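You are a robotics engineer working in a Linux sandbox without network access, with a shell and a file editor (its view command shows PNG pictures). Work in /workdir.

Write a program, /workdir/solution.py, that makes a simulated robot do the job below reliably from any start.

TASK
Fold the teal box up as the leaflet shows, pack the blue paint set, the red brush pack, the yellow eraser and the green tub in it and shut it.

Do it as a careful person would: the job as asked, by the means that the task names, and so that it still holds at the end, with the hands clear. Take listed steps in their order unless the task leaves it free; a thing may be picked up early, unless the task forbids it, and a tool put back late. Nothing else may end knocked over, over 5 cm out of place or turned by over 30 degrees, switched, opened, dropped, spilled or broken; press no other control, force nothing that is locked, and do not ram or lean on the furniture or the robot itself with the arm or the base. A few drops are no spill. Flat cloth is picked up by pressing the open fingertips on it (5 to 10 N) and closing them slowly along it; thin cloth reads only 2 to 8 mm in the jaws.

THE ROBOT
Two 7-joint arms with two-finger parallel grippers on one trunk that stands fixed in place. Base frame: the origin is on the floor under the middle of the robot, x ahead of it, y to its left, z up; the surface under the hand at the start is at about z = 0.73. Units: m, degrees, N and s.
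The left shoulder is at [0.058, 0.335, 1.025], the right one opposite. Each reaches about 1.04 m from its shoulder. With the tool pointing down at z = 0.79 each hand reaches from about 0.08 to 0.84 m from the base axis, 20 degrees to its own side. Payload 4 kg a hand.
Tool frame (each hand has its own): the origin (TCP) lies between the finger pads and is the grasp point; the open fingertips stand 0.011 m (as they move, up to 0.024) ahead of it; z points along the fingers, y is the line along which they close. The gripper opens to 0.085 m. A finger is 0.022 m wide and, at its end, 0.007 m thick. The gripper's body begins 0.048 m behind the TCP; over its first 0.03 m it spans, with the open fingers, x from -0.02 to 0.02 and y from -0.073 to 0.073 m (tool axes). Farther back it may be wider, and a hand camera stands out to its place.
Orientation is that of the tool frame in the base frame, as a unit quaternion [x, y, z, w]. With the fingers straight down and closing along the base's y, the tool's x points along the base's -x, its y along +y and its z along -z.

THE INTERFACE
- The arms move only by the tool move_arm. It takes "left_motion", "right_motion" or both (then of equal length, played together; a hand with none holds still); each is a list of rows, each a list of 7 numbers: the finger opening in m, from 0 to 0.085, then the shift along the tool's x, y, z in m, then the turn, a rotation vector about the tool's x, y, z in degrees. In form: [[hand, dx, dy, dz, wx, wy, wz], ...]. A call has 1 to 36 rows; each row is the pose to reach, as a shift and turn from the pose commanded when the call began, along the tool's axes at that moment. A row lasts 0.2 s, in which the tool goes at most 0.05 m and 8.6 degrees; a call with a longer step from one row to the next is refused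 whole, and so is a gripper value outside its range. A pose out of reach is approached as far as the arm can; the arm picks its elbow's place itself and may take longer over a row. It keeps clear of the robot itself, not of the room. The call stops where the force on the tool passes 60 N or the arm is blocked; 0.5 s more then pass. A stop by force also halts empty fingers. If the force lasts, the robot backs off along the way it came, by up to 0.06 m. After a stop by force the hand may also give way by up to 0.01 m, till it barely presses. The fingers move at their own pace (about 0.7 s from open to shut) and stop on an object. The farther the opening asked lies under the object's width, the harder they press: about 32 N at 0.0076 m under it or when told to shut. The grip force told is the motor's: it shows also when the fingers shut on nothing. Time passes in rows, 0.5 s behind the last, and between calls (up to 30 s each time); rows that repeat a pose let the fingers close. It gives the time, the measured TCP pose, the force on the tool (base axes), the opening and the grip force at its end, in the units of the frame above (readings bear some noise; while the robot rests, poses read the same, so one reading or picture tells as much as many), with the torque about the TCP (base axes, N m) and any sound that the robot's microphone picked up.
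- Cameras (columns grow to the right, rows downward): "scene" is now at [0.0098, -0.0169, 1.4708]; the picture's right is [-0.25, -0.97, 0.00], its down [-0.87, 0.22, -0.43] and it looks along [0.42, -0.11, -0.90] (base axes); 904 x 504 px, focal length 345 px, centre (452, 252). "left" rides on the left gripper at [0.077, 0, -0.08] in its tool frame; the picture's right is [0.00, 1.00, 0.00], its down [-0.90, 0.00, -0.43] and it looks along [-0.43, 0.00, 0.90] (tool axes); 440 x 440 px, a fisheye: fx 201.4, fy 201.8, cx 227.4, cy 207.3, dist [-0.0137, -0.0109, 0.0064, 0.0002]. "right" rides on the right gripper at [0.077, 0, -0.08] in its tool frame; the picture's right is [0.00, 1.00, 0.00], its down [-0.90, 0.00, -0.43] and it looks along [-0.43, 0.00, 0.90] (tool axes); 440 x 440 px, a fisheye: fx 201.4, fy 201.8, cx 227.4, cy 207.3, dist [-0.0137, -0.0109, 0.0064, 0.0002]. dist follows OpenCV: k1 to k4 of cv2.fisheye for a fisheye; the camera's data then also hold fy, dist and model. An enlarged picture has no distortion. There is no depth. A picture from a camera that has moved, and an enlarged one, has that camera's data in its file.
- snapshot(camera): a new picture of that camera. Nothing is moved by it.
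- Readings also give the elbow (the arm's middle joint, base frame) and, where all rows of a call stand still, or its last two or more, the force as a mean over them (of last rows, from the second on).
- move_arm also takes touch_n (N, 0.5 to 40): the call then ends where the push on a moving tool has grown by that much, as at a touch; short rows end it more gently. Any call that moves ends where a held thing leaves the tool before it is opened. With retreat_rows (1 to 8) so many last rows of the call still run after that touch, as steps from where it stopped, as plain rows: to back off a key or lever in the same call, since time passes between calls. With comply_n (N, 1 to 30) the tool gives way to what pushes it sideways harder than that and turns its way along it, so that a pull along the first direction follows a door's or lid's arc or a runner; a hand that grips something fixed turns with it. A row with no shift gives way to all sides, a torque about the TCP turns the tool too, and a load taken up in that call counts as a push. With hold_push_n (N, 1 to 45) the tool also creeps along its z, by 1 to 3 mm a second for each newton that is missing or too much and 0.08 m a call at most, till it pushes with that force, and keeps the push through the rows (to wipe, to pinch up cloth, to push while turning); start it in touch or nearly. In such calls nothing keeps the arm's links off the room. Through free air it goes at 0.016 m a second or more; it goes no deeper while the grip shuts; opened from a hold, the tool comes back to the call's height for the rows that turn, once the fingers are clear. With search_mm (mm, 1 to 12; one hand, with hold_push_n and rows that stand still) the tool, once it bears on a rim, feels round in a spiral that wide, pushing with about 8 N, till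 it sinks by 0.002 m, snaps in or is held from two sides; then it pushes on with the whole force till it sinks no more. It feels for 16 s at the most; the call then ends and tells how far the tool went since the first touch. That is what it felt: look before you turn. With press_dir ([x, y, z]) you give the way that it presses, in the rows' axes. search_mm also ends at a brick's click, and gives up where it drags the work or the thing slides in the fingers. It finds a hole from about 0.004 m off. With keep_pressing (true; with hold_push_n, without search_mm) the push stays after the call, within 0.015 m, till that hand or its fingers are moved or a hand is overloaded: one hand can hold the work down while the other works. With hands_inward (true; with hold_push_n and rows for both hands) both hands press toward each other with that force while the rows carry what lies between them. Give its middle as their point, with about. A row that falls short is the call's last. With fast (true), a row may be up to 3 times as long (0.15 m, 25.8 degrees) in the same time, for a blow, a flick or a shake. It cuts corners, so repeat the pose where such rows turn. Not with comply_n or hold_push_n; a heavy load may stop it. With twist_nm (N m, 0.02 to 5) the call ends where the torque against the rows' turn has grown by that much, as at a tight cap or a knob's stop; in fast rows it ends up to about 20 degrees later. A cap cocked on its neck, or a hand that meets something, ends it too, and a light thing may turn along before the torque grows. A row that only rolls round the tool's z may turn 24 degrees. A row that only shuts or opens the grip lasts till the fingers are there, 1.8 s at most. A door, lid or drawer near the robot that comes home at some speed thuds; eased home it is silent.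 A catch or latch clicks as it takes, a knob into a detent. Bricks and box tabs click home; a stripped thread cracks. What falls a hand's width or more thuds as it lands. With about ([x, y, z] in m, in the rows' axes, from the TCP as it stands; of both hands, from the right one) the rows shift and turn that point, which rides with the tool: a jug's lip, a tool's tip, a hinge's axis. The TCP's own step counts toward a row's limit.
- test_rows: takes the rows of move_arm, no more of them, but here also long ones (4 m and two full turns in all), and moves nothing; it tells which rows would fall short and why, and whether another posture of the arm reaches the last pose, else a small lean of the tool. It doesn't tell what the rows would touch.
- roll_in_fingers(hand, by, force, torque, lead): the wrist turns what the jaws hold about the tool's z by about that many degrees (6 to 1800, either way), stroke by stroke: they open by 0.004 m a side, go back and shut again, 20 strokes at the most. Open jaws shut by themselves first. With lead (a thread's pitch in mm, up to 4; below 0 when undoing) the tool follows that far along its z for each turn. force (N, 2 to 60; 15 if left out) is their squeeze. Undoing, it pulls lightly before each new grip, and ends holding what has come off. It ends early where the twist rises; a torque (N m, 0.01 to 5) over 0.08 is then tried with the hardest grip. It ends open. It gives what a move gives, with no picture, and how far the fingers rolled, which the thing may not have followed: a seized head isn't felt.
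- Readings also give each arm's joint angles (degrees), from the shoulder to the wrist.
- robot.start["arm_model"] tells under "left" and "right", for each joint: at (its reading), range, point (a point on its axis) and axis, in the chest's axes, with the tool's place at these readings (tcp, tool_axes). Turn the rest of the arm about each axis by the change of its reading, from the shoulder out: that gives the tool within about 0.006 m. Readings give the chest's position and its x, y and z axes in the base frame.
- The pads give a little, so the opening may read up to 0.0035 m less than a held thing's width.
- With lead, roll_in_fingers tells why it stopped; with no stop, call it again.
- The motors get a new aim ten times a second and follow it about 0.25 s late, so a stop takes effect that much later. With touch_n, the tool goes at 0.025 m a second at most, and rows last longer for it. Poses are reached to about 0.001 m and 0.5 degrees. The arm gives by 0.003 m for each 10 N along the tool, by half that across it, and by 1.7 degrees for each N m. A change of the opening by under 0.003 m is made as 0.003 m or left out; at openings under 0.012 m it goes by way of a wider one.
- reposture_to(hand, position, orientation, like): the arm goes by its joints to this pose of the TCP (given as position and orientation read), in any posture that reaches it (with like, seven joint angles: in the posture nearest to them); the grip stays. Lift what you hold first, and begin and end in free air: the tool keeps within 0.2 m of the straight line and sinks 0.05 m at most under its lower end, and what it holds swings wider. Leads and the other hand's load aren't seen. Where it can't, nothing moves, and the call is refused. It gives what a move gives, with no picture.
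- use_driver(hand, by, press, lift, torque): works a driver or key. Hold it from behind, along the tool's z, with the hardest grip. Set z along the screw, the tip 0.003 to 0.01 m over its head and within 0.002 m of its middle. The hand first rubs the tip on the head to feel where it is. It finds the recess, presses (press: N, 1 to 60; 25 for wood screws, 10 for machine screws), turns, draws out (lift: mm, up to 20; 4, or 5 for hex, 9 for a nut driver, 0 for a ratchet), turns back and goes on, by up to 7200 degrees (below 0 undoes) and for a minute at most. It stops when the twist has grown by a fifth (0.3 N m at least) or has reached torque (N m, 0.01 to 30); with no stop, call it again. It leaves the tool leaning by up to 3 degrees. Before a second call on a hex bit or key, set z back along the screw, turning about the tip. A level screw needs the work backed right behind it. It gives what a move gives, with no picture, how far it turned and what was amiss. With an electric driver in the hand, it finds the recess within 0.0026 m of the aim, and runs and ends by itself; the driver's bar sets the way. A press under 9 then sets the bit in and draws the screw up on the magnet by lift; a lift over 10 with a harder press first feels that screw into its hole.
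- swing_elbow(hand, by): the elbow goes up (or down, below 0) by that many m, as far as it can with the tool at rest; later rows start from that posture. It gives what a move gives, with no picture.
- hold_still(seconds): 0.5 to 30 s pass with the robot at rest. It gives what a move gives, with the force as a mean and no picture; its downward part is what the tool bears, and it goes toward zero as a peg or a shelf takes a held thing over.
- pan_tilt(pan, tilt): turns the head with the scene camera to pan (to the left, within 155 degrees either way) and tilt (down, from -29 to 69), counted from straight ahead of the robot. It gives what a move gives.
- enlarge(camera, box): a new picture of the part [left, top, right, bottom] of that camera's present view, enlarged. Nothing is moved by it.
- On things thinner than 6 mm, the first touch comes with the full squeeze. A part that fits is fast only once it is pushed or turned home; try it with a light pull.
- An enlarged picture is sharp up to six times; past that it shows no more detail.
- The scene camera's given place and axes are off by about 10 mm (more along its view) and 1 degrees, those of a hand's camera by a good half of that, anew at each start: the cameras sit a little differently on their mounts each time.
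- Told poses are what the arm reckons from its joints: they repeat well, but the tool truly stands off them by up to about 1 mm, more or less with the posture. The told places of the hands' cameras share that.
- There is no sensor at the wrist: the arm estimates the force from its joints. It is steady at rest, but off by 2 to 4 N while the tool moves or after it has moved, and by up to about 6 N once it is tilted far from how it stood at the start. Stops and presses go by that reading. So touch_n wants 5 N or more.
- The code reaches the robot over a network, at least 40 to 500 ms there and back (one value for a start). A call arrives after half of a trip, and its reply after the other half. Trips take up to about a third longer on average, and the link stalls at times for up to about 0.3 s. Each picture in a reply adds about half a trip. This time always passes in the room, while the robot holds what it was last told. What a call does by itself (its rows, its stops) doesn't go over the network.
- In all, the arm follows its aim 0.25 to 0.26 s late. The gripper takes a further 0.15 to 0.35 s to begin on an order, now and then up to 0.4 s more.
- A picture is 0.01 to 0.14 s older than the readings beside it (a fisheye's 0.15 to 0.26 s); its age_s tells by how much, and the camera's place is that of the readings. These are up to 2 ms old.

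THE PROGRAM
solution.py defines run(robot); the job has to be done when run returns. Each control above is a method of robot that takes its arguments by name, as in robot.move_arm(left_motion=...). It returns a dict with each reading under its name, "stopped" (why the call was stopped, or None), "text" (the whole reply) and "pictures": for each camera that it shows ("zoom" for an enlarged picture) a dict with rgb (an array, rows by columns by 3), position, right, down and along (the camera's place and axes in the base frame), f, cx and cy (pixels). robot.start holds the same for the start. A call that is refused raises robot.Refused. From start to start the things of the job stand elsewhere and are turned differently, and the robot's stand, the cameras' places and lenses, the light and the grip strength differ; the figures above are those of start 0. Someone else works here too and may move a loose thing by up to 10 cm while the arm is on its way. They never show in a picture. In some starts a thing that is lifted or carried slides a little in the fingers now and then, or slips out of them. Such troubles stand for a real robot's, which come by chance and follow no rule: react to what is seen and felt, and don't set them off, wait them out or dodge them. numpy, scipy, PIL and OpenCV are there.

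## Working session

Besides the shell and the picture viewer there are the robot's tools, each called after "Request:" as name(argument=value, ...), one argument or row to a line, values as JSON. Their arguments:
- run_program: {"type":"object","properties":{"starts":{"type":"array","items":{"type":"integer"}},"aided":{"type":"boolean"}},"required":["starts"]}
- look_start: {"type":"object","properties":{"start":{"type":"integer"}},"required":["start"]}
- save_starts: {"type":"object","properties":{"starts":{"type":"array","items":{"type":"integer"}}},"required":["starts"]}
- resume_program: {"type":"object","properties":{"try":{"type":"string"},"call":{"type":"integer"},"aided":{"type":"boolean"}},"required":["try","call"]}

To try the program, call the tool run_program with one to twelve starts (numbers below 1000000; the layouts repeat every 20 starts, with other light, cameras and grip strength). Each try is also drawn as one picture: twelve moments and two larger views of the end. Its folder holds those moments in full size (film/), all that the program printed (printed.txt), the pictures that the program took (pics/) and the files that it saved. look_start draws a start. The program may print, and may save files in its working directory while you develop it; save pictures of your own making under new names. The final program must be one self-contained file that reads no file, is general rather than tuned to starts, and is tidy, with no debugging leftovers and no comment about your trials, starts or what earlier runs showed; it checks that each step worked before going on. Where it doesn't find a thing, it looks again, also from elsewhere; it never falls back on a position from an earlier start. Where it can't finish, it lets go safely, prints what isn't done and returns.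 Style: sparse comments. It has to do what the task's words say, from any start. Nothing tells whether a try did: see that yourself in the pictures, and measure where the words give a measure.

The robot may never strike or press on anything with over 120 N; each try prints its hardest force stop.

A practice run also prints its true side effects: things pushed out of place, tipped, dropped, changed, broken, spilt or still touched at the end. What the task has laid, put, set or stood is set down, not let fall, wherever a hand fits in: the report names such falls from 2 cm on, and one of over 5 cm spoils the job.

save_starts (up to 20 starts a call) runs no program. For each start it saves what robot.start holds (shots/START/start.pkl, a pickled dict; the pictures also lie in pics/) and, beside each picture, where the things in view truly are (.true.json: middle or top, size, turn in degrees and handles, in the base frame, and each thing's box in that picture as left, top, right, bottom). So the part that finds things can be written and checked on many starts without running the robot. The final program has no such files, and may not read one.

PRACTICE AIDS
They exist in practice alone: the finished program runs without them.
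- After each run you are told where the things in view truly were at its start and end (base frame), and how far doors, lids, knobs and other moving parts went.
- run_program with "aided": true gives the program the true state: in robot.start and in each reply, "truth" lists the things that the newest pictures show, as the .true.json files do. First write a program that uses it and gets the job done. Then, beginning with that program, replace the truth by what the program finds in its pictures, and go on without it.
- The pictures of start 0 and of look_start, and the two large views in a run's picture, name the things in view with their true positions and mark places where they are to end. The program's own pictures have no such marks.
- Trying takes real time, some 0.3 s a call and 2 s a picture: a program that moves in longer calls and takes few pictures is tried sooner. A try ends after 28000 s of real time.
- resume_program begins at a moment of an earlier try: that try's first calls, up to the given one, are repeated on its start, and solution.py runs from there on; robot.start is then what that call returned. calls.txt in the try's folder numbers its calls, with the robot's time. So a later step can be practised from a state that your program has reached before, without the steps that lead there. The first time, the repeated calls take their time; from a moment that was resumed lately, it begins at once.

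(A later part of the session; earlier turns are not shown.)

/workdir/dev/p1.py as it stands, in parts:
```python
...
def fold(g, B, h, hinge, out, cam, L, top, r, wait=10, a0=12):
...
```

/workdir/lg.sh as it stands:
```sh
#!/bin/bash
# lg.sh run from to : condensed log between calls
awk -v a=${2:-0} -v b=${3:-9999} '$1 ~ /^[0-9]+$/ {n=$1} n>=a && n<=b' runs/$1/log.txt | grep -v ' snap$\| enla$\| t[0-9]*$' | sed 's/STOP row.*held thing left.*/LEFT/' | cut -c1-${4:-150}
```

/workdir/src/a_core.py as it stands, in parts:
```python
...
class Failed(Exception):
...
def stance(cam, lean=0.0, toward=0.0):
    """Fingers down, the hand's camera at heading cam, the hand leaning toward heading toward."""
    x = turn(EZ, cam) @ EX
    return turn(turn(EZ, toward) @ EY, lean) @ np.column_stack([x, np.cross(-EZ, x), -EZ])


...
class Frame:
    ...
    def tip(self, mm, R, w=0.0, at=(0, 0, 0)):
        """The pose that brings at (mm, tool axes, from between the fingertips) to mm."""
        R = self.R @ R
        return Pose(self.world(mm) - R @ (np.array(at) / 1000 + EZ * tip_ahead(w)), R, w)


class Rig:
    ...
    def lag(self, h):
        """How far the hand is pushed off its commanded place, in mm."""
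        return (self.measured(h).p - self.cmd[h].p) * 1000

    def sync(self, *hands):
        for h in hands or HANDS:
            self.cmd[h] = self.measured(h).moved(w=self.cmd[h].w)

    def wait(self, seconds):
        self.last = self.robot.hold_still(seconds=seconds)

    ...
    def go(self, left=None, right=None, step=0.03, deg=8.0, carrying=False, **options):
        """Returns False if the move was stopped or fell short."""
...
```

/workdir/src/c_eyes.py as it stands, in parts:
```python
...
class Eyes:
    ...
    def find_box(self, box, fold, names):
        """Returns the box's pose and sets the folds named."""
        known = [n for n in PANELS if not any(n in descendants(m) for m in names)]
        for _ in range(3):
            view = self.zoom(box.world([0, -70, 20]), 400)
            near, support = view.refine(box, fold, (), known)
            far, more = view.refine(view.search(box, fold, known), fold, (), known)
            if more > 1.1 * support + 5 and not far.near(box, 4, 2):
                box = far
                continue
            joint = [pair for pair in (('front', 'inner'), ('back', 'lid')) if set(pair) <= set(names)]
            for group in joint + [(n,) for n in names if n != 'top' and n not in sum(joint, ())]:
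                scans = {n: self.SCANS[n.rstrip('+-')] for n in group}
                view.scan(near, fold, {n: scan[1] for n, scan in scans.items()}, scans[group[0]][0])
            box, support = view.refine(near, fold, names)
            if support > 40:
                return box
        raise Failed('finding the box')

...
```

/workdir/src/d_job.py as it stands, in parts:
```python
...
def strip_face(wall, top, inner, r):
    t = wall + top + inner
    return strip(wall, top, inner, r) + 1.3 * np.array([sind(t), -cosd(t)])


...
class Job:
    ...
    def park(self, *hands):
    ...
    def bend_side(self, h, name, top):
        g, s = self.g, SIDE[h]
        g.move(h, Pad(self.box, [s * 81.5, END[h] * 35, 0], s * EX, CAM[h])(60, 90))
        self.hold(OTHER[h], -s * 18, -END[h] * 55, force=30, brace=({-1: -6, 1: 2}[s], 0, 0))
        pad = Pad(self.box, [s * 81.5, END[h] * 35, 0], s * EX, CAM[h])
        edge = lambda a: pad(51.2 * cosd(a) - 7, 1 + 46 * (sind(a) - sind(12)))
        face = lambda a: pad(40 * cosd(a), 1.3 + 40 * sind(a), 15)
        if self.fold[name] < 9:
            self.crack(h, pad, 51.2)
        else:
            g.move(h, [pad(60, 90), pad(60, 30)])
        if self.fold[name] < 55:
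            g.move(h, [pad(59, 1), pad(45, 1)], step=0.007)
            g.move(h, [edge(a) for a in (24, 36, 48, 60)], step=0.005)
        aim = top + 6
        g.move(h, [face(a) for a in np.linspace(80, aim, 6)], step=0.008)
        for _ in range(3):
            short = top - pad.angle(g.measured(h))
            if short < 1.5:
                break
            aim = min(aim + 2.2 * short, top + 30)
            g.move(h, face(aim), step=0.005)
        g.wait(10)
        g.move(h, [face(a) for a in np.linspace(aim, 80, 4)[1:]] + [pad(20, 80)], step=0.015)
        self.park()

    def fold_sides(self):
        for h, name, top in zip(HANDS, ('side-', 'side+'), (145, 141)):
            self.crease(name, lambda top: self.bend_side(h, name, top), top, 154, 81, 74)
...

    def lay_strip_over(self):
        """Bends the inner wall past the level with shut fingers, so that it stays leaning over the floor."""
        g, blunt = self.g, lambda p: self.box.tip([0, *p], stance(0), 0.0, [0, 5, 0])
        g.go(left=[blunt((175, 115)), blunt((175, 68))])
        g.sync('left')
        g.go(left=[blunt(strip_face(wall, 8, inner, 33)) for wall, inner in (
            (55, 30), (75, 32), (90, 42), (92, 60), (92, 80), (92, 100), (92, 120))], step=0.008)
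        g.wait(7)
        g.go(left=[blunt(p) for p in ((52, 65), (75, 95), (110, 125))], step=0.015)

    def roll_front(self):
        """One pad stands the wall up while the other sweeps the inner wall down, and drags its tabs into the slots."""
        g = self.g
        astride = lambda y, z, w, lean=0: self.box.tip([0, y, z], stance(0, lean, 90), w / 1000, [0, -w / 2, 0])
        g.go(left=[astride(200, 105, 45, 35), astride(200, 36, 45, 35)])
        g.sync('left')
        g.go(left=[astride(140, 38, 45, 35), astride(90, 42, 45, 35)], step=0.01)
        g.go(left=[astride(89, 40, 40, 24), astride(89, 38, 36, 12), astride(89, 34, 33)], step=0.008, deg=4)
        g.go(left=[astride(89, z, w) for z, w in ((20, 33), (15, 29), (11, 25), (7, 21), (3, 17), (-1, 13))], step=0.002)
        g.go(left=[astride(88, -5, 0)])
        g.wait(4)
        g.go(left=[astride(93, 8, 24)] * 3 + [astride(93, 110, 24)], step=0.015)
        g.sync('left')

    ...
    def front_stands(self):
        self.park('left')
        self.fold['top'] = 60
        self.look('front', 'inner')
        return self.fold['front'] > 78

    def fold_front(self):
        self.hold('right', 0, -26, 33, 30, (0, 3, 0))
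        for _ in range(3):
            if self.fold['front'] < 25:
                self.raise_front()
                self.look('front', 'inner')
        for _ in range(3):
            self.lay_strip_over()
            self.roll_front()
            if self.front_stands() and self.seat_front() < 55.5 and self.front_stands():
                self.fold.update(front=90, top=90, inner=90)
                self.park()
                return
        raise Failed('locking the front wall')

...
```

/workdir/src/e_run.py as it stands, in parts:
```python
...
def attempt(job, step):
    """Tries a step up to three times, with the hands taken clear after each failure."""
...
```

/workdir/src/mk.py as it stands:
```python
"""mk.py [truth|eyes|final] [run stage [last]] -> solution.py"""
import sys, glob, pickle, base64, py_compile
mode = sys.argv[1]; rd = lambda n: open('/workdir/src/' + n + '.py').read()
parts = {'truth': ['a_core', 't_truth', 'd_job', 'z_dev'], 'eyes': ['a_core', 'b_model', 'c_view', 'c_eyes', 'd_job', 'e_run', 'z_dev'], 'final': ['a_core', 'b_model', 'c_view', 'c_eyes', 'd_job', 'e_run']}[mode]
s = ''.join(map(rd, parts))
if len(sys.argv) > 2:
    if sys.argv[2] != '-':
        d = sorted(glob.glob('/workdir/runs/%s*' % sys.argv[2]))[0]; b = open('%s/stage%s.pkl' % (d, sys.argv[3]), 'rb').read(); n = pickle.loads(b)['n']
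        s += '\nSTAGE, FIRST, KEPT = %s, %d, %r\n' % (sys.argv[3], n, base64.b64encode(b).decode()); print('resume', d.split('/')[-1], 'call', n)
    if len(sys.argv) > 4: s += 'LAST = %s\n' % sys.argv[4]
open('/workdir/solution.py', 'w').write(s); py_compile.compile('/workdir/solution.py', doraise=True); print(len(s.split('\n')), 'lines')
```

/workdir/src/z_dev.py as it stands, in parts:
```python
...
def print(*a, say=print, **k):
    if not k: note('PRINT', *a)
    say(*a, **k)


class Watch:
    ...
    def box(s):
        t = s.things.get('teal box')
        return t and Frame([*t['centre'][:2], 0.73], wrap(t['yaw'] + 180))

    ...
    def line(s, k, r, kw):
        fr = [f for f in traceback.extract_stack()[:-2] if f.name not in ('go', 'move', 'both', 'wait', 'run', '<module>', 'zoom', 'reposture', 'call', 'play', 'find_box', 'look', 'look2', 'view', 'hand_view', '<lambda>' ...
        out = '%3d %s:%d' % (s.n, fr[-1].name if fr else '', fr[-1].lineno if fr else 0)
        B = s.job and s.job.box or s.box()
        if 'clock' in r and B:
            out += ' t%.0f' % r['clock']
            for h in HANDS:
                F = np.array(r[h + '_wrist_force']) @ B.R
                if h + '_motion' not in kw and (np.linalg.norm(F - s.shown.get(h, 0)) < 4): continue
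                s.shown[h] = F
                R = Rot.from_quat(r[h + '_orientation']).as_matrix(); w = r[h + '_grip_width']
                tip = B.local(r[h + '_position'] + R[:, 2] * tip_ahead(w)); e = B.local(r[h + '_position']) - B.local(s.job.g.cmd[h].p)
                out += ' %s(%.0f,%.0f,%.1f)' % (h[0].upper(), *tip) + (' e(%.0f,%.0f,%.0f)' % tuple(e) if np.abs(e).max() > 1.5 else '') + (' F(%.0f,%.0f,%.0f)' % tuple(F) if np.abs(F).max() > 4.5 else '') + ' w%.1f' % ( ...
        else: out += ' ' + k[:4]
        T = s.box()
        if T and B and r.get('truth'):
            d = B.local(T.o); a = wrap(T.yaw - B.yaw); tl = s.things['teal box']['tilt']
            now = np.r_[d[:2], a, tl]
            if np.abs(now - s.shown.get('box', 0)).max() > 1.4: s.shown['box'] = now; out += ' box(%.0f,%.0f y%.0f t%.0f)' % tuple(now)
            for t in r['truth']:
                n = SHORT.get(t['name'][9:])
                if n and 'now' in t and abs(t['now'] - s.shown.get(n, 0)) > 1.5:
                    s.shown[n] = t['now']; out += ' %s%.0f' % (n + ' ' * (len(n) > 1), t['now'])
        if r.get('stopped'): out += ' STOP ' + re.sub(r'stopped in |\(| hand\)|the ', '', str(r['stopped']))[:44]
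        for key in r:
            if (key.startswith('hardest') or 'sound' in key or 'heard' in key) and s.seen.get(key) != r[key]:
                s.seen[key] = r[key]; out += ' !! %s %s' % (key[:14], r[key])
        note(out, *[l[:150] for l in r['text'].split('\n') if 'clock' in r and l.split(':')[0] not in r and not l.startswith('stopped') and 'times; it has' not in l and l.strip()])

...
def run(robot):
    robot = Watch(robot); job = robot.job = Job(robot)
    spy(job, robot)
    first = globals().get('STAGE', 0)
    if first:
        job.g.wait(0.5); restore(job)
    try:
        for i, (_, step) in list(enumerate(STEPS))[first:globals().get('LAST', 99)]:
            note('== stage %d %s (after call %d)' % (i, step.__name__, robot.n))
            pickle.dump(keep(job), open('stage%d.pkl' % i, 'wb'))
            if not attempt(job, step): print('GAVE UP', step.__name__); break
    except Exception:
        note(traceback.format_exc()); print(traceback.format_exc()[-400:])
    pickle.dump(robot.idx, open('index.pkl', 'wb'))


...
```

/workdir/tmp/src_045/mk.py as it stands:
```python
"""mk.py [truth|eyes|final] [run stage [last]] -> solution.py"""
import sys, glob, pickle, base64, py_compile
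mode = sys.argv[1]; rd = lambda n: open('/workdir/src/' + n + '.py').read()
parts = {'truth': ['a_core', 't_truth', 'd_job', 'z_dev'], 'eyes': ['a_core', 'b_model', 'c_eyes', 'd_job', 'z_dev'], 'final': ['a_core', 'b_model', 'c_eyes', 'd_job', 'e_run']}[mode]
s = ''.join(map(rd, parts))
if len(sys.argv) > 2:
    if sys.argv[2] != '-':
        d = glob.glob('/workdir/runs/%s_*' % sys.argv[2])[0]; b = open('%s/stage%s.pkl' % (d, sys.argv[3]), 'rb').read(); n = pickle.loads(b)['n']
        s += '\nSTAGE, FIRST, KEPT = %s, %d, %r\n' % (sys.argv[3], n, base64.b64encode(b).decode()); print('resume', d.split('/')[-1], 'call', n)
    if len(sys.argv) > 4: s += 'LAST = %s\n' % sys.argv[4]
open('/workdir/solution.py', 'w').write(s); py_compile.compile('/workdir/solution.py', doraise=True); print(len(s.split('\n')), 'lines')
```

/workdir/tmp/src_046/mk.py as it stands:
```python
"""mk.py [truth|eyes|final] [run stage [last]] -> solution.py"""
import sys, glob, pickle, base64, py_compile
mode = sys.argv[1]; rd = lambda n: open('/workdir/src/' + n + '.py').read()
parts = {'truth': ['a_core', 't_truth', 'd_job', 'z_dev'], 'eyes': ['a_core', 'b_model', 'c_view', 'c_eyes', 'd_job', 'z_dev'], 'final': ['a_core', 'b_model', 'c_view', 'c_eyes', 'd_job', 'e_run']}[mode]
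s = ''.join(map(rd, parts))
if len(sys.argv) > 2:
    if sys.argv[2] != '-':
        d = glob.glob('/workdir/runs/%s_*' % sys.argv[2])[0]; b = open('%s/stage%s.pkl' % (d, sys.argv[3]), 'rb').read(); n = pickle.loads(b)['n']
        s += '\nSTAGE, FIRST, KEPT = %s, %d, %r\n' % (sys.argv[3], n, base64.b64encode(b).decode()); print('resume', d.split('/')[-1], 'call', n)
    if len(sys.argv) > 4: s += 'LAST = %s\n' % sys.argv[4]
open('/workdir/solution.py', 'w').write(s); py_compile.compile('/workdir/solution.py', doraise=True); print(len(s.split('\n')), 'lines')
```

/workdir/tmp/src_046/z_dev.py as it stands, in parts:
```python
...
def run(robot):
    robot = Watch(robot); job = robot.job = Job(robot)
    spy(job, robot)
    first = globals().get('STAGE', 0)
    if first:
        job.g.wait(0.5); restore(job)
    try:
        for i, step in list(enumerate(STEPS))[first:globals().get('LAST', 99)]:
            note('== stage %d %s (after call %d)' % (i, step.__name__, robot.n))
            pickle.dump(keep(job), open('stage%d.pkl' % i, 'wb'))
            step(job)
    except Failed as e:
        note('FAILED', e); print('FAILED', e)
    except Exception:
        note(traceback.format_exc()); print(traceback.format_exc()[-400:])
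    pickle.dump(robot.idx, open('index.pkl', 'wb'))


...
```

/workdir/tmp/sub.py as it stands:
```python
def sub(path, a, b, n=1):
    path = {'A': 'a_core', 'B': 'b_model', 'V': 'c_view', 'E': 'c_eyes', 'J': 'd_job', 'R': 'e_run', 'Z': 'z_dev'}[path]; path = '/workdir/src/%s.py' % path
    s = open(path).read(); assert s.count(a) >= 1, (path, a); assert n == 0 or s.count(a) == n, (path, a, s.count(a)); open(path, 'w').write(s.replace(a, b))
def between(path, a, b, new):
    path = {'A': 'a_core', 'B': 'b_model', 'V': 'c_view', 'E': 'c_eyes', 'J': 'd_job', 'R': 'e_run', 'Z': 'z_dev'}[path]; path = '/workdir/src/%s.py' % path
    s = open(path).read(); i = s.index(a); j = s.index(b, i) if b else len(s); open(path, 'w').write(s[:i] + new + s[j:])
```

```bash
cd /workdir; ./lg.sh 049_start16 150 200 | grep -v 'hold:\|park:' | cut -c1-150
```

```text
150 play2:1328 t371 L(0,190,28.4) w30.0
151 play2:1328 t374 L(0,178,3.8) e(0,5,1) F(-3,7,5) w31.2
152 play2:1328 t378 L(1,152,47.1) e(1,6,7) F(-4,12,14) w31.5 I54 T7
153 crack:833 t382 I58 T4
154 play2:1328 t383 L(0,189,28.6) w30.0 I29 T1
155 play2:1328 t385 L(-1,173,4.9) w30.0 I22 T-2
156 play2:1328 t389 L(-0,119,77.4) w30.3 I54 T11 F30
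157 play2:1328 t393 L(0,43,91.8) w30.0 I49 F82 EF+ 89
158 play2:1328 t397 L(0,160,122.0) w30.0 I30 T1 EF+ 87 F39
    saw F 38/39 I 32/30
160 play2:1328 t399 L(-1,180,68.0) w0.0
161 play2:1328 t405 L(1,61,41.7) e(0,-2,3) F(-0,-2,6) w0.0 I119 T12 F86 EF+ 89
162 lay_strip_over:927 t412 I121
163 play2:1328 t415 L(0,116,124.9) w0.0 I71 T1 F48 EF+ 87
164 play2:1328 t417 L(1,183,49.0) w45.6
165 play2:1328 t420 L(0,72,54.6) w45.9 I80 F85 EF+ 89
166 play2:1328 t423 L(1,72,36.3) e(1,-0,2) F(-0,2,6) w32.4 T8 I119 F90
167 play2:1328 t428 L(2,81,8.6) e(2,-1,10) F(-2,3,16) w14.4 I125 T47
168 play2:1328 t429 L(2,84,4.7) e(2,-4,10) F(-1,-1,17) w9.3 I122 T58
170 play2:1328 t437 L(1,81,110.0) w24.0 box(0,1 y-0 t0) I76 T32 F52 EF+ 87 EF- 89
171 play2:1328 t440 L(-0,170,110.1) w24.0
    saw F 48/52 I 47/76
173 play2:1328 t444 L(0,180,67.9) w0.0
174 play2:1328 t450 L(-0,62,38.9) w0.0 F50
176 play2:1328 t460 L(0,115,125.0) w0.0
177 play2:1328 t462 L(-0,181,48.0) w45.6
178 play2:1328 t466 L(0,72,55.8) w45.6 F86 EF+ 89
179 play2:1328 t468 L(1,73,35.5) e(0,0,2) w31.5 R(1,-26,8.4) e(2,-1,13) F(-3,-2,29) w51.3 T38 I93 F90
180 play2:1328 t475 L(-0,82,2.4) e(-0,-1,3) w13.5 R(1,-26,8.7) e(2,-1,14) w48.9 I120 T54 LEFT
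181 play2:1328 t476 R(1,-26,8.0) e(2,-1,13) F(-3,-3,35) w51.6
182 play2:1328 t477 L(-0,82,2.4) e(-0,-1,3) F(-4,0,8) w14.1
183 play2:1328 t478 L(0,84,2.2) e(0,-4,8) F(-4,-4,12) w9.3 I122 T58
185 play2:1328 t486 L(0,81,110.4) w24.0 I76 T33 F52 EF+ 87
186 play2:1328 t489 L(0,170,109.3) w24.0
    saw F 48/52 I 48/76
188 play2:1328 t493 L(0,180,68.8) w0.0
189 play2:1328 t499 L(0,63,38.1) w0.0 F49
191 play2:1328 t509 L(1,115,125.0) w0.0
192 play2:1328 t512 L(-0,181,48.2) w44.7
193 play2:1328 t515 L(0,72,55.5) w44.7 F86 EF+ 89
194 play2:1328 t517 L(-1,73,34.1) w31.5 T39 I94 F89
195 play2:1328 t522 L(-1,82,2.4) e(-1,-0,3) F(-2,-1,9) w12.9 I121 T54
196 play2:1328 t524 L(-0,84,2.2) e(-0,-4,8) F(-2,-5,12) w9.3 T58
198 play2:1328 t531 L(0,81,111.0) w24.0 I76 T33 F52 EF+ 87
199 play2:1328 t534 L(-0,170,109.9) w24.0
    saw F 48/52 I 48/76
PRINT Trouble: locking the front wall
```

```bash
cd /workdir
python3 - <<'E'
exec(open('/workdir/tmp/sub.py').read())
sub('J', "(55, 30), (75, 32), (90, 42), (92, 60), (92, 80), (92, 100), (92, 120))]", "(55, 30), (75, 32), (90, 42), (92, 60), (92, 80))]")
sub('J', '''        """Bends the inner wall past the level with shut fingers, so that it stays leaning over the floor."""''', '''        """Bends the inner wall level with shut fingers, so that it stays leaning toward the floor."""''')
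sub('J', "((52, 65), (75, 95), (110, 125))]", "((62, 85), (90, 110), (130, 125))]")
between('J', "        g.go(left=[astride(200, 105", "        g.go(left=[astride(88, -5, 0)])", '''        g.go(left=[astride(200, 105, 31, 38), astride(200, 41, 31, 38)])
        g.sync('left')
        g.go(left=[astride(140, 42, 31, 38), astride(89, 44, 31, 38)], step=0.01)
        g.go(left=[astride(89, 41, 35, 22)], step=0.008, deg=3)
        g.go(left=[astride(89, 34, 35)], step=0.008, deg=3)
        g.go(left=[astride(89, 20, 35)], step=0.002)
        g.go(left=[astride(89, z, w) for z, w in ((15, 31), (11, 27), (7, 23), (3, 19), (-1, 14))], step=0.002)
''')
sub('Z', "'hand_view', '<lambda>', 'attempt')", "'hand_view', '<lambda>', 'attempt', 'play2')")
sub('Z', "            if not attempt(job, step): print", "            if first: step(job)\n            elif not attempt(job, step): print")
sub('J', '''        for _ in range(3):
            self.lay_strip_over()
            self.roll_front()''', '''        self.lay_strip_over()
        for _ in range(2):
            self.roll_front()''')
E
python3 src/mk.py eyes 048_start16 4
```

```text
resume 048_start16 call 140
1357 lines
```

Request:
resume_program(
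  try="048_start16",
  call=140,
  aided=true,
)

```text
start 16: the program ran to its end; ended at 501 s after 61 calls; force stops 0; side effects: starter box is still touched; picture: runs/050_start16/film.png
truly, at the start (base frame, m): teal box middle [0.35, -0.144, 0.731], turned -156.0 degrees; blue paint set middle [0.463, 0.189, 0.752], turned -109.0 degrees; teal box inside top [0.351, -0.146, 0.733], turned -156.0 degrees; red brush pack middle [0.546, 0.16, 0.751], turned -109.0 degrees; yellow eraser middle [0.385, 0.261, 0.751], turned -109.0 degrees; green tub middle [0.357, 0.182, 0.76], turned -109.0 degrees; teal box left front ear middle [0.403, 0.002, 0.731], turned to -0.0 degrees (shut 90.0, open 0.0); teal box front wall middle [0.305, -0.042, 0.731], turned to -0.0 degrees (shut 90.0, open 0.0); teal box wall top middle [0.294, -0.015, 0.731], turned to -0.0 degrees (shut 90.0, open 0.0); teal box left side middle [0.449, -0.101, 0.731], turned to -0.0 degrees (shut 90.0, open 0.0); teal box inner wall middle [0.282, 0.011, 0.731], turned to -0.0 degrees (shut 90.0, open 0.0); teal box right front ear middle [0.207, -0.084, 0.731], turned to -0.0 degrees (shut 90.0, open 0.0); teal box right side middle [0.252, -0.187, 0.731], turned to -0.0 degrees (shut 90.0, open 0.0); teal box left back ear middle [0.493, -0.204, 0.731], turned to 0.0 degrees (shut 90.0, open 0.0); teal box back wall middle [0.396, -0.247, 0.731], turned to -0.0 degrees (shut 90.0, open 0.0); starter goods board middle [0.452, 0.193, 0.736], turned -109.0 degrees
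truly, at the end (base frame, m): teal box middle [0.455, -0.197, 0.731], turned 177.0 degrees; blue paint set middle [0.463, 0.189, 0.752], turned -109.0 degrees; teal box inside top [0.455, -0.199, 0.733], turned 177.0 degrees; red brush pack middle [0.546, 0.16, 0.751], turned -109.0 degrees; yellow eraser middle [0.385, 0.261, 0.751], turned -109.0 degrees; green tub middle [0.357, 0.182, 0.76], turned -109.0 degrees; teal box right back ear middle [0.397, -0.277, 0.758], turned to 91.8 degrees (shut 90.0, open 0.0); teal box left back ear middle [0.504, -0.283, 0.758], turned to 90.6 degrees (shut 90.0, open 0.0); teal box back wall middle [0.449, -0.309, 0.732], turned to 0.0 degrees (shut 90.0, open 0.0); teal box right side middle [0.373, -0.193, 0.757], turned to 88.7 degrees (shut 90.0, open 0.0); teal box left side middle [0.537, -0.202, 0.757], turned to 88.3 degrees (shut 90.0, open 0.0); teal box wall top middle [0.462, -0.079, 0.775], turned to 31.7 degrees (shut 90.0, open 0.0); teal box inner wall middle [0.461, -0.103, 0.786], turned to 79.4 degrees (shut 90.0, open 0.0); teal box front wall middle [0.461, -0.095, 0.752], turned to 52.2 degrees (shut 90.0, open 0.0); teal box right front ear middle [0.407, -0.111, 0.758], turned to 89.2 degrees (shut 90.0, open 0.0); teal box left front ear middle [0.513, -0.115, 0.758], turned to 86.7 degrees (shut 90.0, open 0.0)
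truly, parts that move: teal box left front ear turns from 90 (shut) to 0 (open) degrees: -0 at the start, -0 to 91.2 on the way, 86.7 at the end; teal box front wall turns from 90 (shut) to 0 (open) degrees: -0 at the start, -0.1 to 90.6 on the way, 52.2 at the end; teal box wall top turns from 90 (shut) to 0 (open) degrees: -0 at the start, -1.6 to 58.9 on the way, 31.7 at the end; teal box left side turns from 90 (shut) to 0 (open) degrees: -0 at the start, -0 to 89.5 on the way, 88.3 at the end; teal box inner wall turns from 90 (shut) to 0 (open) degrees: -0 at the start, -0 to 132.4 on the way, 79.4 at the end; teal box right front ear turns from 90 (shut) to 0 (open) degrees: -0 at the start, -0 to 91.4 on the way, 89.2 at the end; teal box right side turns from 90 (shut) to 0 (open) degrees: -0 at the start, -0 to 89.6 on the way, 88.7 at the end; teal box left back ear turns from 90 (shut) to 0 (open) degrees: 0 at the start, 0 to 90.7 on the way, 90.6 at the end
Traceback (most recent call last):
  File "solution.py", line 1300, in run
    if first: step(job)
              ~~~~^^^^^
  File "solution.py", line 977, in fold_front
    raise Failed('locking the front wall')
<run_path>.Failed: locking the front wall
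```

```bash
cd /workdir; ./lg.sh 050_start16 158 200 | grep -v 'hold:\|park:' | cut -c1-150
```

```text
158 raise_front:916 t396 L(0,160,123.4) w30.0 R(1,-25,7.9) e(1,-2,14) F(-3,-4,31) w51.9 I30 T1 EF+ 87 F38
    saw F 38/38 I 32/30
160 lay_strip_over:923 t398 L(-0,180,67.4) w0.0
161 lay_strip_over:925 t403 L(-0,56,62.6) e(-0,-0,2) F(0,1,5) w0.0 I70 T15 F90 EF+ 90
162 lay_strip_over:927 t411 I72
163 lay_strip_over:928 t414 L(0,135,124.3) w0.0 I40 T1 F51 EF+ 87
164 roll_front:934 t416 L(-0,187,50.0) w30.9
165 roll_front:936 t419 L(0,78,55.3) e(0,1,2) w33.3 T8 I54 F90 EF+ 90
166 roll_front:937 t422 L(0,74,49.3) e(0,1,2) F(-2,2,5) w37.2 I59
167 roll_front:938 t424 L(1,74,39.5) e(1,3,5) F(-3,6,12) w39.3 T10 I71
168 roll_front:939 t427 L(2,75,28.3) e(2,4,8) F(-3,8,16) w40.8 I80
169 roll_front:940 t430 L(3,78,11.9) e(2,-4,11) F(-1,-1,18) w41.7 I125 F88
170 roll_front:941 t432 L(3,78,12.5) e(2,-10,16) F(-0,1,5) w41.1 R(1,-26,8.7) e(2,-2,15) F(-2,-0,5) w49.2 T6 LEFT
171 roll_front:941 t434 R(1,-26,7.9) e(2,-2,13) F(-4,-5,37) w52.5
172 roll_front:941 t436 L(3,78,12.5) e(2,-9,16) F(-2,0,5) w40.8 R(2,-27,8.8) e(3,-3,15) F(-3,-1,6) w48.9 LEFT
173 roll_front:941 t438 R(1,-27,8.1) e(2,-2,14) F(-3,-6,38) w52.5
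174 roll_front:941 t439 L(3,79,12.2) e(2,-9,16) F(-1,-0,5) w40.8 R(2,-27,8.6) e(3,-3,15) F(-3,-1,7) w48.3 LEFT
175 roll_front:941 t441 R(2,-27,7.9) e(3,-3,13) F(-3,-7,40) w52.8
176 roll_front:941 t443 L(3,79,12.2) e(2,-9,16) F(-1,1,6) w41.1 R(3,-27,8.5) e(4,-3,14) F(0,-1,9) w49.5 F86 LEFT
177 roll_front:941 t444 R(1,-27,8.3) e(2,-3,14) F(-1,-7,39) w52.8
178 roll_front:941 t446 L(3,80,12.0) e(3,-8,15) w41.1 R(1,-27,8.6) e(2,-3,15) F(-1,-2,7) w48.3 I126 LEFT
179 roll_front:941 t447 R(1,-27,8.0) e(2,-3,13) F(-2,-5,38) w52.5
180 roll_front:941 t449 L(3,80,11.8) e(3,-8,15) F(-3,0,5) w41.1 R(2,-27,8.9) e(3,-3,15) F(-2,-0,6) w48.9 LEFT
181 roll_front:941 t451 R(1,-27,7.7) e(2,-2,13) F(-3,-5,40) w52.5
182 roll_front:941 t452 L(3,80,11.9) e(3,-8,15) w41.1 R(2,-27,8.8) e(3,-3,15) F(-2,-0,7) w48.3 LEFT
183 roll_front:941 t454 R(2,-26,7.8) e(3,-2,13) F(-2,-6,40) w52.5
184 roll_front:941 t456 L(4,80,12.0) e(3,-7,15) w41.1 R(3,-27,8.6) e(3,-3,15) F(-2,-1,8) w48.9 LEFT
185 roll_front:941 t457 R(1,-27,8.2) e(2,-3,14) F(-3,-8,40) w51.9
186 roll_front:941 t458 L(4,81,11.9) e(4,-7,15) F(3,-6,20) w41.7
187 roll_front:942 t463 box(1,2 y-0 t0)
188 roll_front:943 t466 L(-1,81,109.5) w24.3 I76 T2 F52 EF+ 87
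    saw F 43/52 I 25/76
191 roll_front:934 t474 L(-0,188,50.5) w31.2 box(0,0 y0 t0)
192 roll_front:936 t477 L(-1,77,53.5) w31.5 I82 F87 EF+ 89
193 roll_front:937 t479 L(-1,73,47.7) w34.8 T4 I97
194 roll_front:938 t481 L(-1,72,35.3) w34.8 I121 T7 F89
195 roll_front:939 t484 L(-1,71,20.0) w35.1 I132
196 roll_front:940 t489 L(-0,81,2.4) e(-0,-1,3) F(-1,-2,7) w15.3 I125 F90 T47
197 roll_front:941 t490 L(-1,84,2.2) e(-1,-4,8) F(-1,-4,13) w9.9 T55
198 roll_front:942 t495 I120 T59
199 roll_front:943 t498 L(-0,80,110.1) w24.0 I79 T32 F52 EF- 89 EF+ 87
```

```bash
cd /workdir
python3 - <<'E'
exec(open('/workdir/tmp/sub.py').read())
between('J', '    def lay_strip_over(self):', "        g.go(left=[astride(89, z, w)", '''    def lay_strip_over(self):
        """Bends the strip over the floor with shut fingers. Their drag toward its end makes the wall's top fold too."""
        g, blunt = self.g, lambda y, z: self.box.tip([0, y, z], stance(0))
        g.go(left=[blunt(180, 115), blunt(180, 62)])
        g.sync('left')
        g.go(left=[blunt(*p) for p in ((130, 65), (97, 76), (72, 76))], step=0.008)
        g.go(left=[blunt(*p) for p in ((58, 68), (45, 57), (36, 41), (36, 23))], step=0.004)
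        g.wait(7)
        g.go(left=[blunt(*p) for p in ((34, 50), (45, 85), (80, 115), (130, 125))], step=0.015)

    def roll_front(self):
        """One pad stands the wall up while the other sweeps the inner wall down, and drags its tabs into the slots."""
        g = self.g
        astride = lambda y, z, w, lean=0: self.box.tip([0, y, z], stance(0, lean, 90), w / 1000, [0, -w / 2, 0])
        g.go(left=[astride(205, 105, 50, 35), astride(205, 40, 50, 35)])
        g.sync('left')
        g.go(left=[astride(140, 40, 50, 35), astride(90, 44, 50, 35)], step=0.01)
        g.go(left=[astride(89, 42, 45, 24), astride(89, 40, 39, 12), astride(89, 38, 34)], step=0.008, deg=4)
        g.go(left=[astride(89, 20, 34)], step=0.002)
''')
sub('J', "((15, 31), (11, 27), (7, 23), (3, 19), (-1, 14))", "((15, 30), (11, 26), (7, 22), (3, 18), (-1, 13))")
sub('Z', "            if first: step(job)\n            elif", "            if first: step(job)\n            elif")
sub('Z', "    except Exception:\n", "    except Failed as e:\n        print('FAILED', e)\n    except Exception:\n")
E
python3 src/mk.py eyes 048_start16 4
```

```text
resume 048_start16 call 140
1358 lines
```

Request:
resume_program(
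  try="048_start16",
  call=140,
  aided=true,
)

```text
start 16: the program ran to its end; ended at 485 s after 50 calls; force stops 0; side effects: starter box is still touched; picture: runs/051_start16/film.png
truly, at the start (base frame, m): teal box middle [0.35, -0.144, 0.731], turned -156.0 degrees; blue paint set middle [0.463, 0.189, 0.752], turned -109.0 degrees; teal box inside top [0.351, -0.146, 0.733], turned -156.0 degrees; red brush pack middle [0.546, 0.16, 0.751], turned -109.0 degrees; yellow eraser middle [0.385, 0.261, 0.751], turned -109.0 degrees; green tub middle [0.357, 0.182, 0.76], turned -109.0 degrees; teal box left front ear middle [0.403, 0.002, 0.731], turned to -0.0 degrees (shut 90.0, open 0.0); teal box front wall middle [0.305, -0.042, 0.731], turned to -0.0 degrees (shut 90.0, open 0.0); teal box wall top middle [0.294, -0.015, 0.731], turned to -0.0 degrees (shut 90.0, open 0.0); teal box left side middle [0.449, -0.101, 0.731], turned to -0.0 degrees (shut 90.0, open 0.0); teal box inner wall middle [0.282, 0.011, 0.731], turned to -0.0 degrees (shut 90.0, open 0.0); teal box right front ear middle [0.207, -0.084, 0.731], turned to -0.0 degrees (shut 90.0, open 0.0); teal box right side middle [0.252, -0.187, 0.731], turned to -0.0 degrees (shut 90.0, open 0.0); teal box left back ear middle [0.493, -0.204, 0.731], turned to 0.0 degrees (shut 90.0, open 0.0); teal box back wall middle [0.396, -0.247, 0.731], turned to -0.0 degrees (shut 90.0, open 0.0); starter goods board middle [0.452, 0.193, 0.736], turned -109.0 degrees
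truly, at the end (base frame, m): teal box middle [0.454, -0.199, 0.731], turned 178.0 degrees; blue paint set middle [0.463, 0.189, 0.752], turned -109.0 degrees; teal box inside top [0.454, -0.201, 0.733], turned 178.0 degrees; red brush pack middle [0.546, 0.16, 0.751], turned -109.0 degrees; yellow eraser middle [0.385, 0.261, 0.751], turned -109.0 degrees; green tub middle [0.357, 0.182, 0.76], turned -109.0 degrees; teal box right back ear middle [0.397, -0.279, 0.758], turned to 91.8 degrees (shut 90.0, open 0.0); teal box left back ear middle [0.504, -0.284, 0.758], turned to 90.6 degrees (shut 90.0, open 0.0); teal box back wall middle [0.449, -0.311, 0.731], turned to 0.0 degrees (shut 90.0, open 0.0); teal box right side middle [0.372, -0.195, 0.757], turned to 88.6 degrees (shut 90.0, open 0.0); teal box left side middle [0.536, -0.203, 0.757], turned to 88.1 degrees (shut 90.0, open 0.0); teal box wall top middle [0.459, -0.081, 0.775], turned to 33.3 degrees (shut 90.0, open 0.0); teal box inner wall middle [0.458, -0.105, 0.786], turned to 78.2 degrees (shut 90.0, open 0.0); teal box front wall middle [0.458, -0.097, 0.752], turned to 52.2 degrees (shut 90.0, open 0.0); teal box right front ear middle [0.405, -0.113, 0.758], turned to 89.6 degrees (shut 90.0, open 0.0); teal box left front ear middle [0.511, -0.116, 0.758], turned to 86.7 degrees (shut 90.0, open 0.0)
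truly, parts that move: teal box left front ear turns from 90 (shut) to 0 (open) degrees: -0 at the start, -0 to 90 on the way, 86.7 at the end; teal box front wall turns from 90 (shut) to 0 (open) degrees: -0 at the start, -0.1 to 90.6 on the way, 52.2 at the end; teal box wall top turns from 90 (shut) to 0 (open) degrees: -0 at the start, -1.6 to 59.1 on the way, 33.3 at the end; teal box left side turns from 90 (shut) to 0 (open) degrees: -0 at the start, -0 to 89 on the way, 88.1 at the end; teal box inner wall turns from 90 (shut) to 0 (open) degrees: -0 at the start, -0 to 133.3 on the way, 78.2 at the end; teal box right front ear turns from 90 (shut) to 0 (open) degrees: -0 at the start, -0 to 90.8 on the way, 89.6 at the end; teal box right side turns from 90 (shut) to 0 (open) degrees: -0 at the start, -0 to 89.4 on the way, 88.6 at the end; teal box left back ear turns from 90 (shut) to 0 (open) degrees: 0 at the start, 0 to 90.7 on the way, 90.6 at the end
FAILED locking the front wall
```

```bash
cd /workdir; ./lg.sh 051_start16 158 200 | grep -v 'hold:\|park:' | cut -c1-150
```

```text
158 raise_front:916 t397 L(0,161,123.9) w30.0 I30 T1 EF+ 87 F38
    saw F 38/38 I 32/30
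160 lay_strip_over:923 t399 L(-0,180,60.8) w0.0
161 lay_strip_over:925 t403 L(0,73,77.7) e(0,1,2) w0.0 I39 T6 F90 EF+ 90
162 lay_strip_over:926 t408 L(1,37,25.2) e(1,1,2) w0.0 I117 T10
164 lay_strip_over:928 t419 L(1,130,126.5) e(1,0,2) w0.0 I69 T0 F51 EF+ 87
165 roll_front:934 t421 L(-0,185,55.2) w50.1
166 roll_front:936 t425 L(1,70,58.3) w50.4 I75 T2 F86 EF+ 89
167 roll_front:937 t428 L(-0,71,39.3) w34.8 R(0,-26,8.6) e(1,-2,12) w49.2 T7 I115 F90 LEFT
168 roll_front:937 t429 R(0,-26,8.0) e(1,-2,11) F(-4,-3,32) w51.9
169 roll_front:937 t430 L(-0,71,39.2) F(-1,-1,5) w34.8
170 roll_front:938 t432 L(0,71,20.5) F(0,-2,5) w33.9 I133
171 roll_front:939 t434 L(-0,75,15.1) e(-0,-8,16) w27.3 R(0,-26,8.6) e(1,-2,12) F(-2,-0,5) w49.2 T19 LEFT
172 roll_front:939 t436 R(1,-26,8.0) e(2,-2,11) F(-2,-4,33) w51.9
173 roll_front:939 t439 L(1,81,6.8) e(1,-1,8) F(-3,1,14) w14.1 I124 T49
174 roll_front:940 t441 L(2,84,2.2) e(2,-4,8) F(-1,-4,11) w9.3 I122 T58
176 roll_front:942 t449 L(0,81,110.4) w24.0 I78 T32 F52 EF+ 87 EF- 89
    saw F 48/52 I 48/78
179 roll_front:934 t457 L(-0,185,53.9) w50.1
180 roll_front:936 t460 L(-0,69,59.0) w50.4 F86 EF+ 89
181 roll_front:937 t463 L(-0,71,39.0) w34.8 T36 I89 F89
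182 roll_front:938 t466 L(-0,71,20.2) w34.8 I103 T40
183 roll_front:939 t468 L(0,76,12.7) e(0,-6,13) w24.9 R(1,-26,8.6) e(2,-2,12) F(-2,-0,6) w49.2 I115 T44 LEFT
184 roll_front:939 t469 R(1,-26,7.9) e(2,-2,11) F(-3,-4,33) w51.9
185 roll_front:939 t472 L(2,82,3.3) e(2,-0,4) F(-1,1,7) w12.0 I121 T54
186 roll_front:940 t474 L(2,84,2.5) e(2,-4,8) F(-1,-3,11) w9.3 T58
188 roll_front:942 t481 L(0,81,109.9) w24.0 I78 T33 F52 EF+ 87
    saw F 48/52 I 50/78
PRINT FAILED locking the front wall
```

```bash
cd /workdir
grep -o 'STOP.*' runs/051_start16/log.txt | cut -c1-40 | sort | uniq -c
python3 - <<'E'
exec(open('/workdir/tmp/sub.py').read())
between('J', '    def lay_strip_over(self):', "    def roll_front(self):", '''    def bend_top(self):
        """Folds the wall's narrow top, which only gives to a push close to its own crease; returns the wall's height."""
        g, (wall, top, inner) = self.g, (self.fold[n] for n in ('front', 'top', 'inner'))
        edge = lambda p, lean=0: self.box.tip([0, *p], stance(90, lean, 90), 0.0, [-11, 0, 0])
        first, lean = strip_face(wall, top, inner, 9), max(0, 101 - wall - top - inner)
        g.go(left=[edge(first + (40, 75), lean), edge(first + (16, 3), lean)])
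        g.sync('left')
        g.go(left=[edge(strip_face(wall + (93 - wall) * t, top + 3 * t, inner + 5 * t, 9), lean * (1 - t))
                   for t in np.linspace(0, 1, 6)], step=0.005)
        g.go(left=[edge(p) for p in ((76, 61), (73, 56), (71, 51), (70, 46), (70, 31))], step=0.003)
        g.wait(6)
        height = 31 + g.lag('left')[2]
        g.go(left=[edge((68, 60)), edge((75, 90)), edge((120, 125))], step=0.015)
        return height

''')
between('J', "        self.lay_strip_over()", "            if self.front_stands() and", '''        for _ in range(3):
            self.bend_top()
            self.roll_front()
''')
sub('J', '''                self.park()
                return
        raise Failed('locking''', '''                self.park()
                return
            self.fold.update(front=51, top=35, inner=70)
        raise Failed('locking''')
E
python3 src/mk.py eyes 048_start16 4
```

```text
      1 STOP row 5 left: held thing left tool; c
      1 STOP row 6 left: held thing left tool; c
      1 STOP row 9 left: held thing left tool; c
resume 048_start16 call 140
1364 lines
```

Request:
resume_program(
  try="048_start16",
  call=140,
  aided=true,
)

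```text
start 16: the program ran to its end; ended at 806 s after 180 calls; force stops 0; side effects: none; picture: runs/052_start16/film.png
truly, at the start (base frame, m): teal box middle [0.35, -0.144, 0.731], turned -156.0 degrees; blue paint set middle [0.463, 0.189, 0.752], turned -109.0 degrees; teal box inside top [0.351, -0.146, 0.733], turned -156.0 degrees; red brush pack middle [0.546, 0.16, 0.751], turned -109.0 degrees; yellow eraser middle [0.385, 0.261, 0.751], turned -109.0 degrees; green tub middle [0.357, 0.182, 0.76], turned -109.0 degrees; teal box left front ear middle [0.403, 0.002, 0.731], turned to -0.0 degrees (shut 90.0, open 0.0); teal box front wall middle [0.305, -0.042, 0.731], turned to -0.0 degrees (shut 90.0, open 0.0); teal box wall top middle [0.294, -0.015, 0.731], turned to -0.0 degrees (shut 90.0, open 0.0); teal box left side middle [0.449, -0.101, 0.731], turned to -0.0 degrees (shut 90.0, open 0.0); teal box inner wall middle [0.282, 0.011, 0.731], turned to -0.0 degrees (shut 90.0, open 0.0); teal box right front ear middle [0.207, -0.084, 0.731], turned to -0.0 degrees (shut 90.0, open 0.0); teal box right side middle [0.252, -0.187, 0.731], turned to -0.0 degrees (shut 90.0, open 0.0); teal box left back ear middle [0.493, -0.204, 0.731], turned to 0.0 degrees (shut 90.0, open 0.0); teal box back wall middle [0.396, -0.247, 0.731], turned to -0.0 degrees (shut 90.0, open 0.0); starter goods board middle [0.452, 0.193, 0.736], turned -109.0 degrees
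truly, at the end (base frame, m): teal box middle [0.456, -0.199, 0.731], turned 177.0 degrees; blue paint set middle [0.456, -0.201, 0.743], turned 177.0 degrees; teal box inside top [0.456, -0.201, 0.733], turned 177.0 degrees; red brush pack middle [0.452, -0.256, 0.742], turned 177.0 degrees; yellow eraser middle [0.431, -0.15, 0.742], turned -4.0 degrees; green tub middle [0.488, -0.153, 0.751], turned -24.0 degrees; teal box wall top middle [0.461, -0.116, 0.782], turned to 90.7 degrees (shut 90.0, open 0.0); teal box front wall middle [0.461, -0.112, 0.757], turned to 89.4 degrees (shut 90.0, open 0.0); teal box inner wall middle [0.461, -0.12, 0.757], turned to 88.5 degrees (shut 90.0, open 0.0); teal box lid flap middle [0.46, -0.123, 0.758], turned to 89.4 degrees (shut 90.0, open 0.0); teal box right front ear middle [0.408, -0.113, 0.757], turned to 89.6 degrees (shut 90.0, open 0.0); teal box back wall middle [0.452, -0.285, 0.757], turned to 90.3 degrees (shut 90.0, open 0.0); teal box left back ear middle [0.505, -0.285, 0.757], turned to 90.7 degrees (shut 90.0, open 0.0); teal box right back ear middle [0.399, -0.278, 0.757], turned to 91.9 degrees (shut 90.0, open 0.0); teal box lid middle [0.456, -0.204, 0.781], turned to 90.9 degrees (shut 90.0, open 0.0); teal box left lid wing middle [0.534, -0.205, 0.761], turned to 87.9 degrees (shut 90.0, open 0.0)
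truly, parts that move: teal box left front ear turns from 90 (shut) to 0 (open) degrees: -0 at the start, -0 to 100.8 on the way, 89.6 at the end; teal box front wall turns from 90 (shut) to 0 (open) degrees: -0 at the start, -0.1 to 90.6 on the way, 89.4 at the end; teal box wall top turns from 90 (shut) to 0 (open) degrees: -0 at the start, -1.5 to 96.7 on the way, 90.7 at the end; teal box left side turns from 90 (shut) to 0 (open) degrees: -0 at the start, -0 to 90.4 on the way, 89.3 at the end; teal box inner wall turns from 90 (shut) to 0 (open) degrees: -0 at the start, -0 to 109.1 on the way, 88.5 at the end; teal box right front ear turns from 90 (shut) to 0 (open) degrees: -0 at the start, -0 to 101.2 on the way, 89.6 at the end; teal box right side turns from 90 (shut) to 0 (open) degrees: -0 at the start, -0 to 90.4 on the way, 89.3 at the end; teal box left back ear turns from 90 (shut) to 0 (open) degrees: 0 at the start, 0 to 90.7 on the way, 90.7 at the end
```

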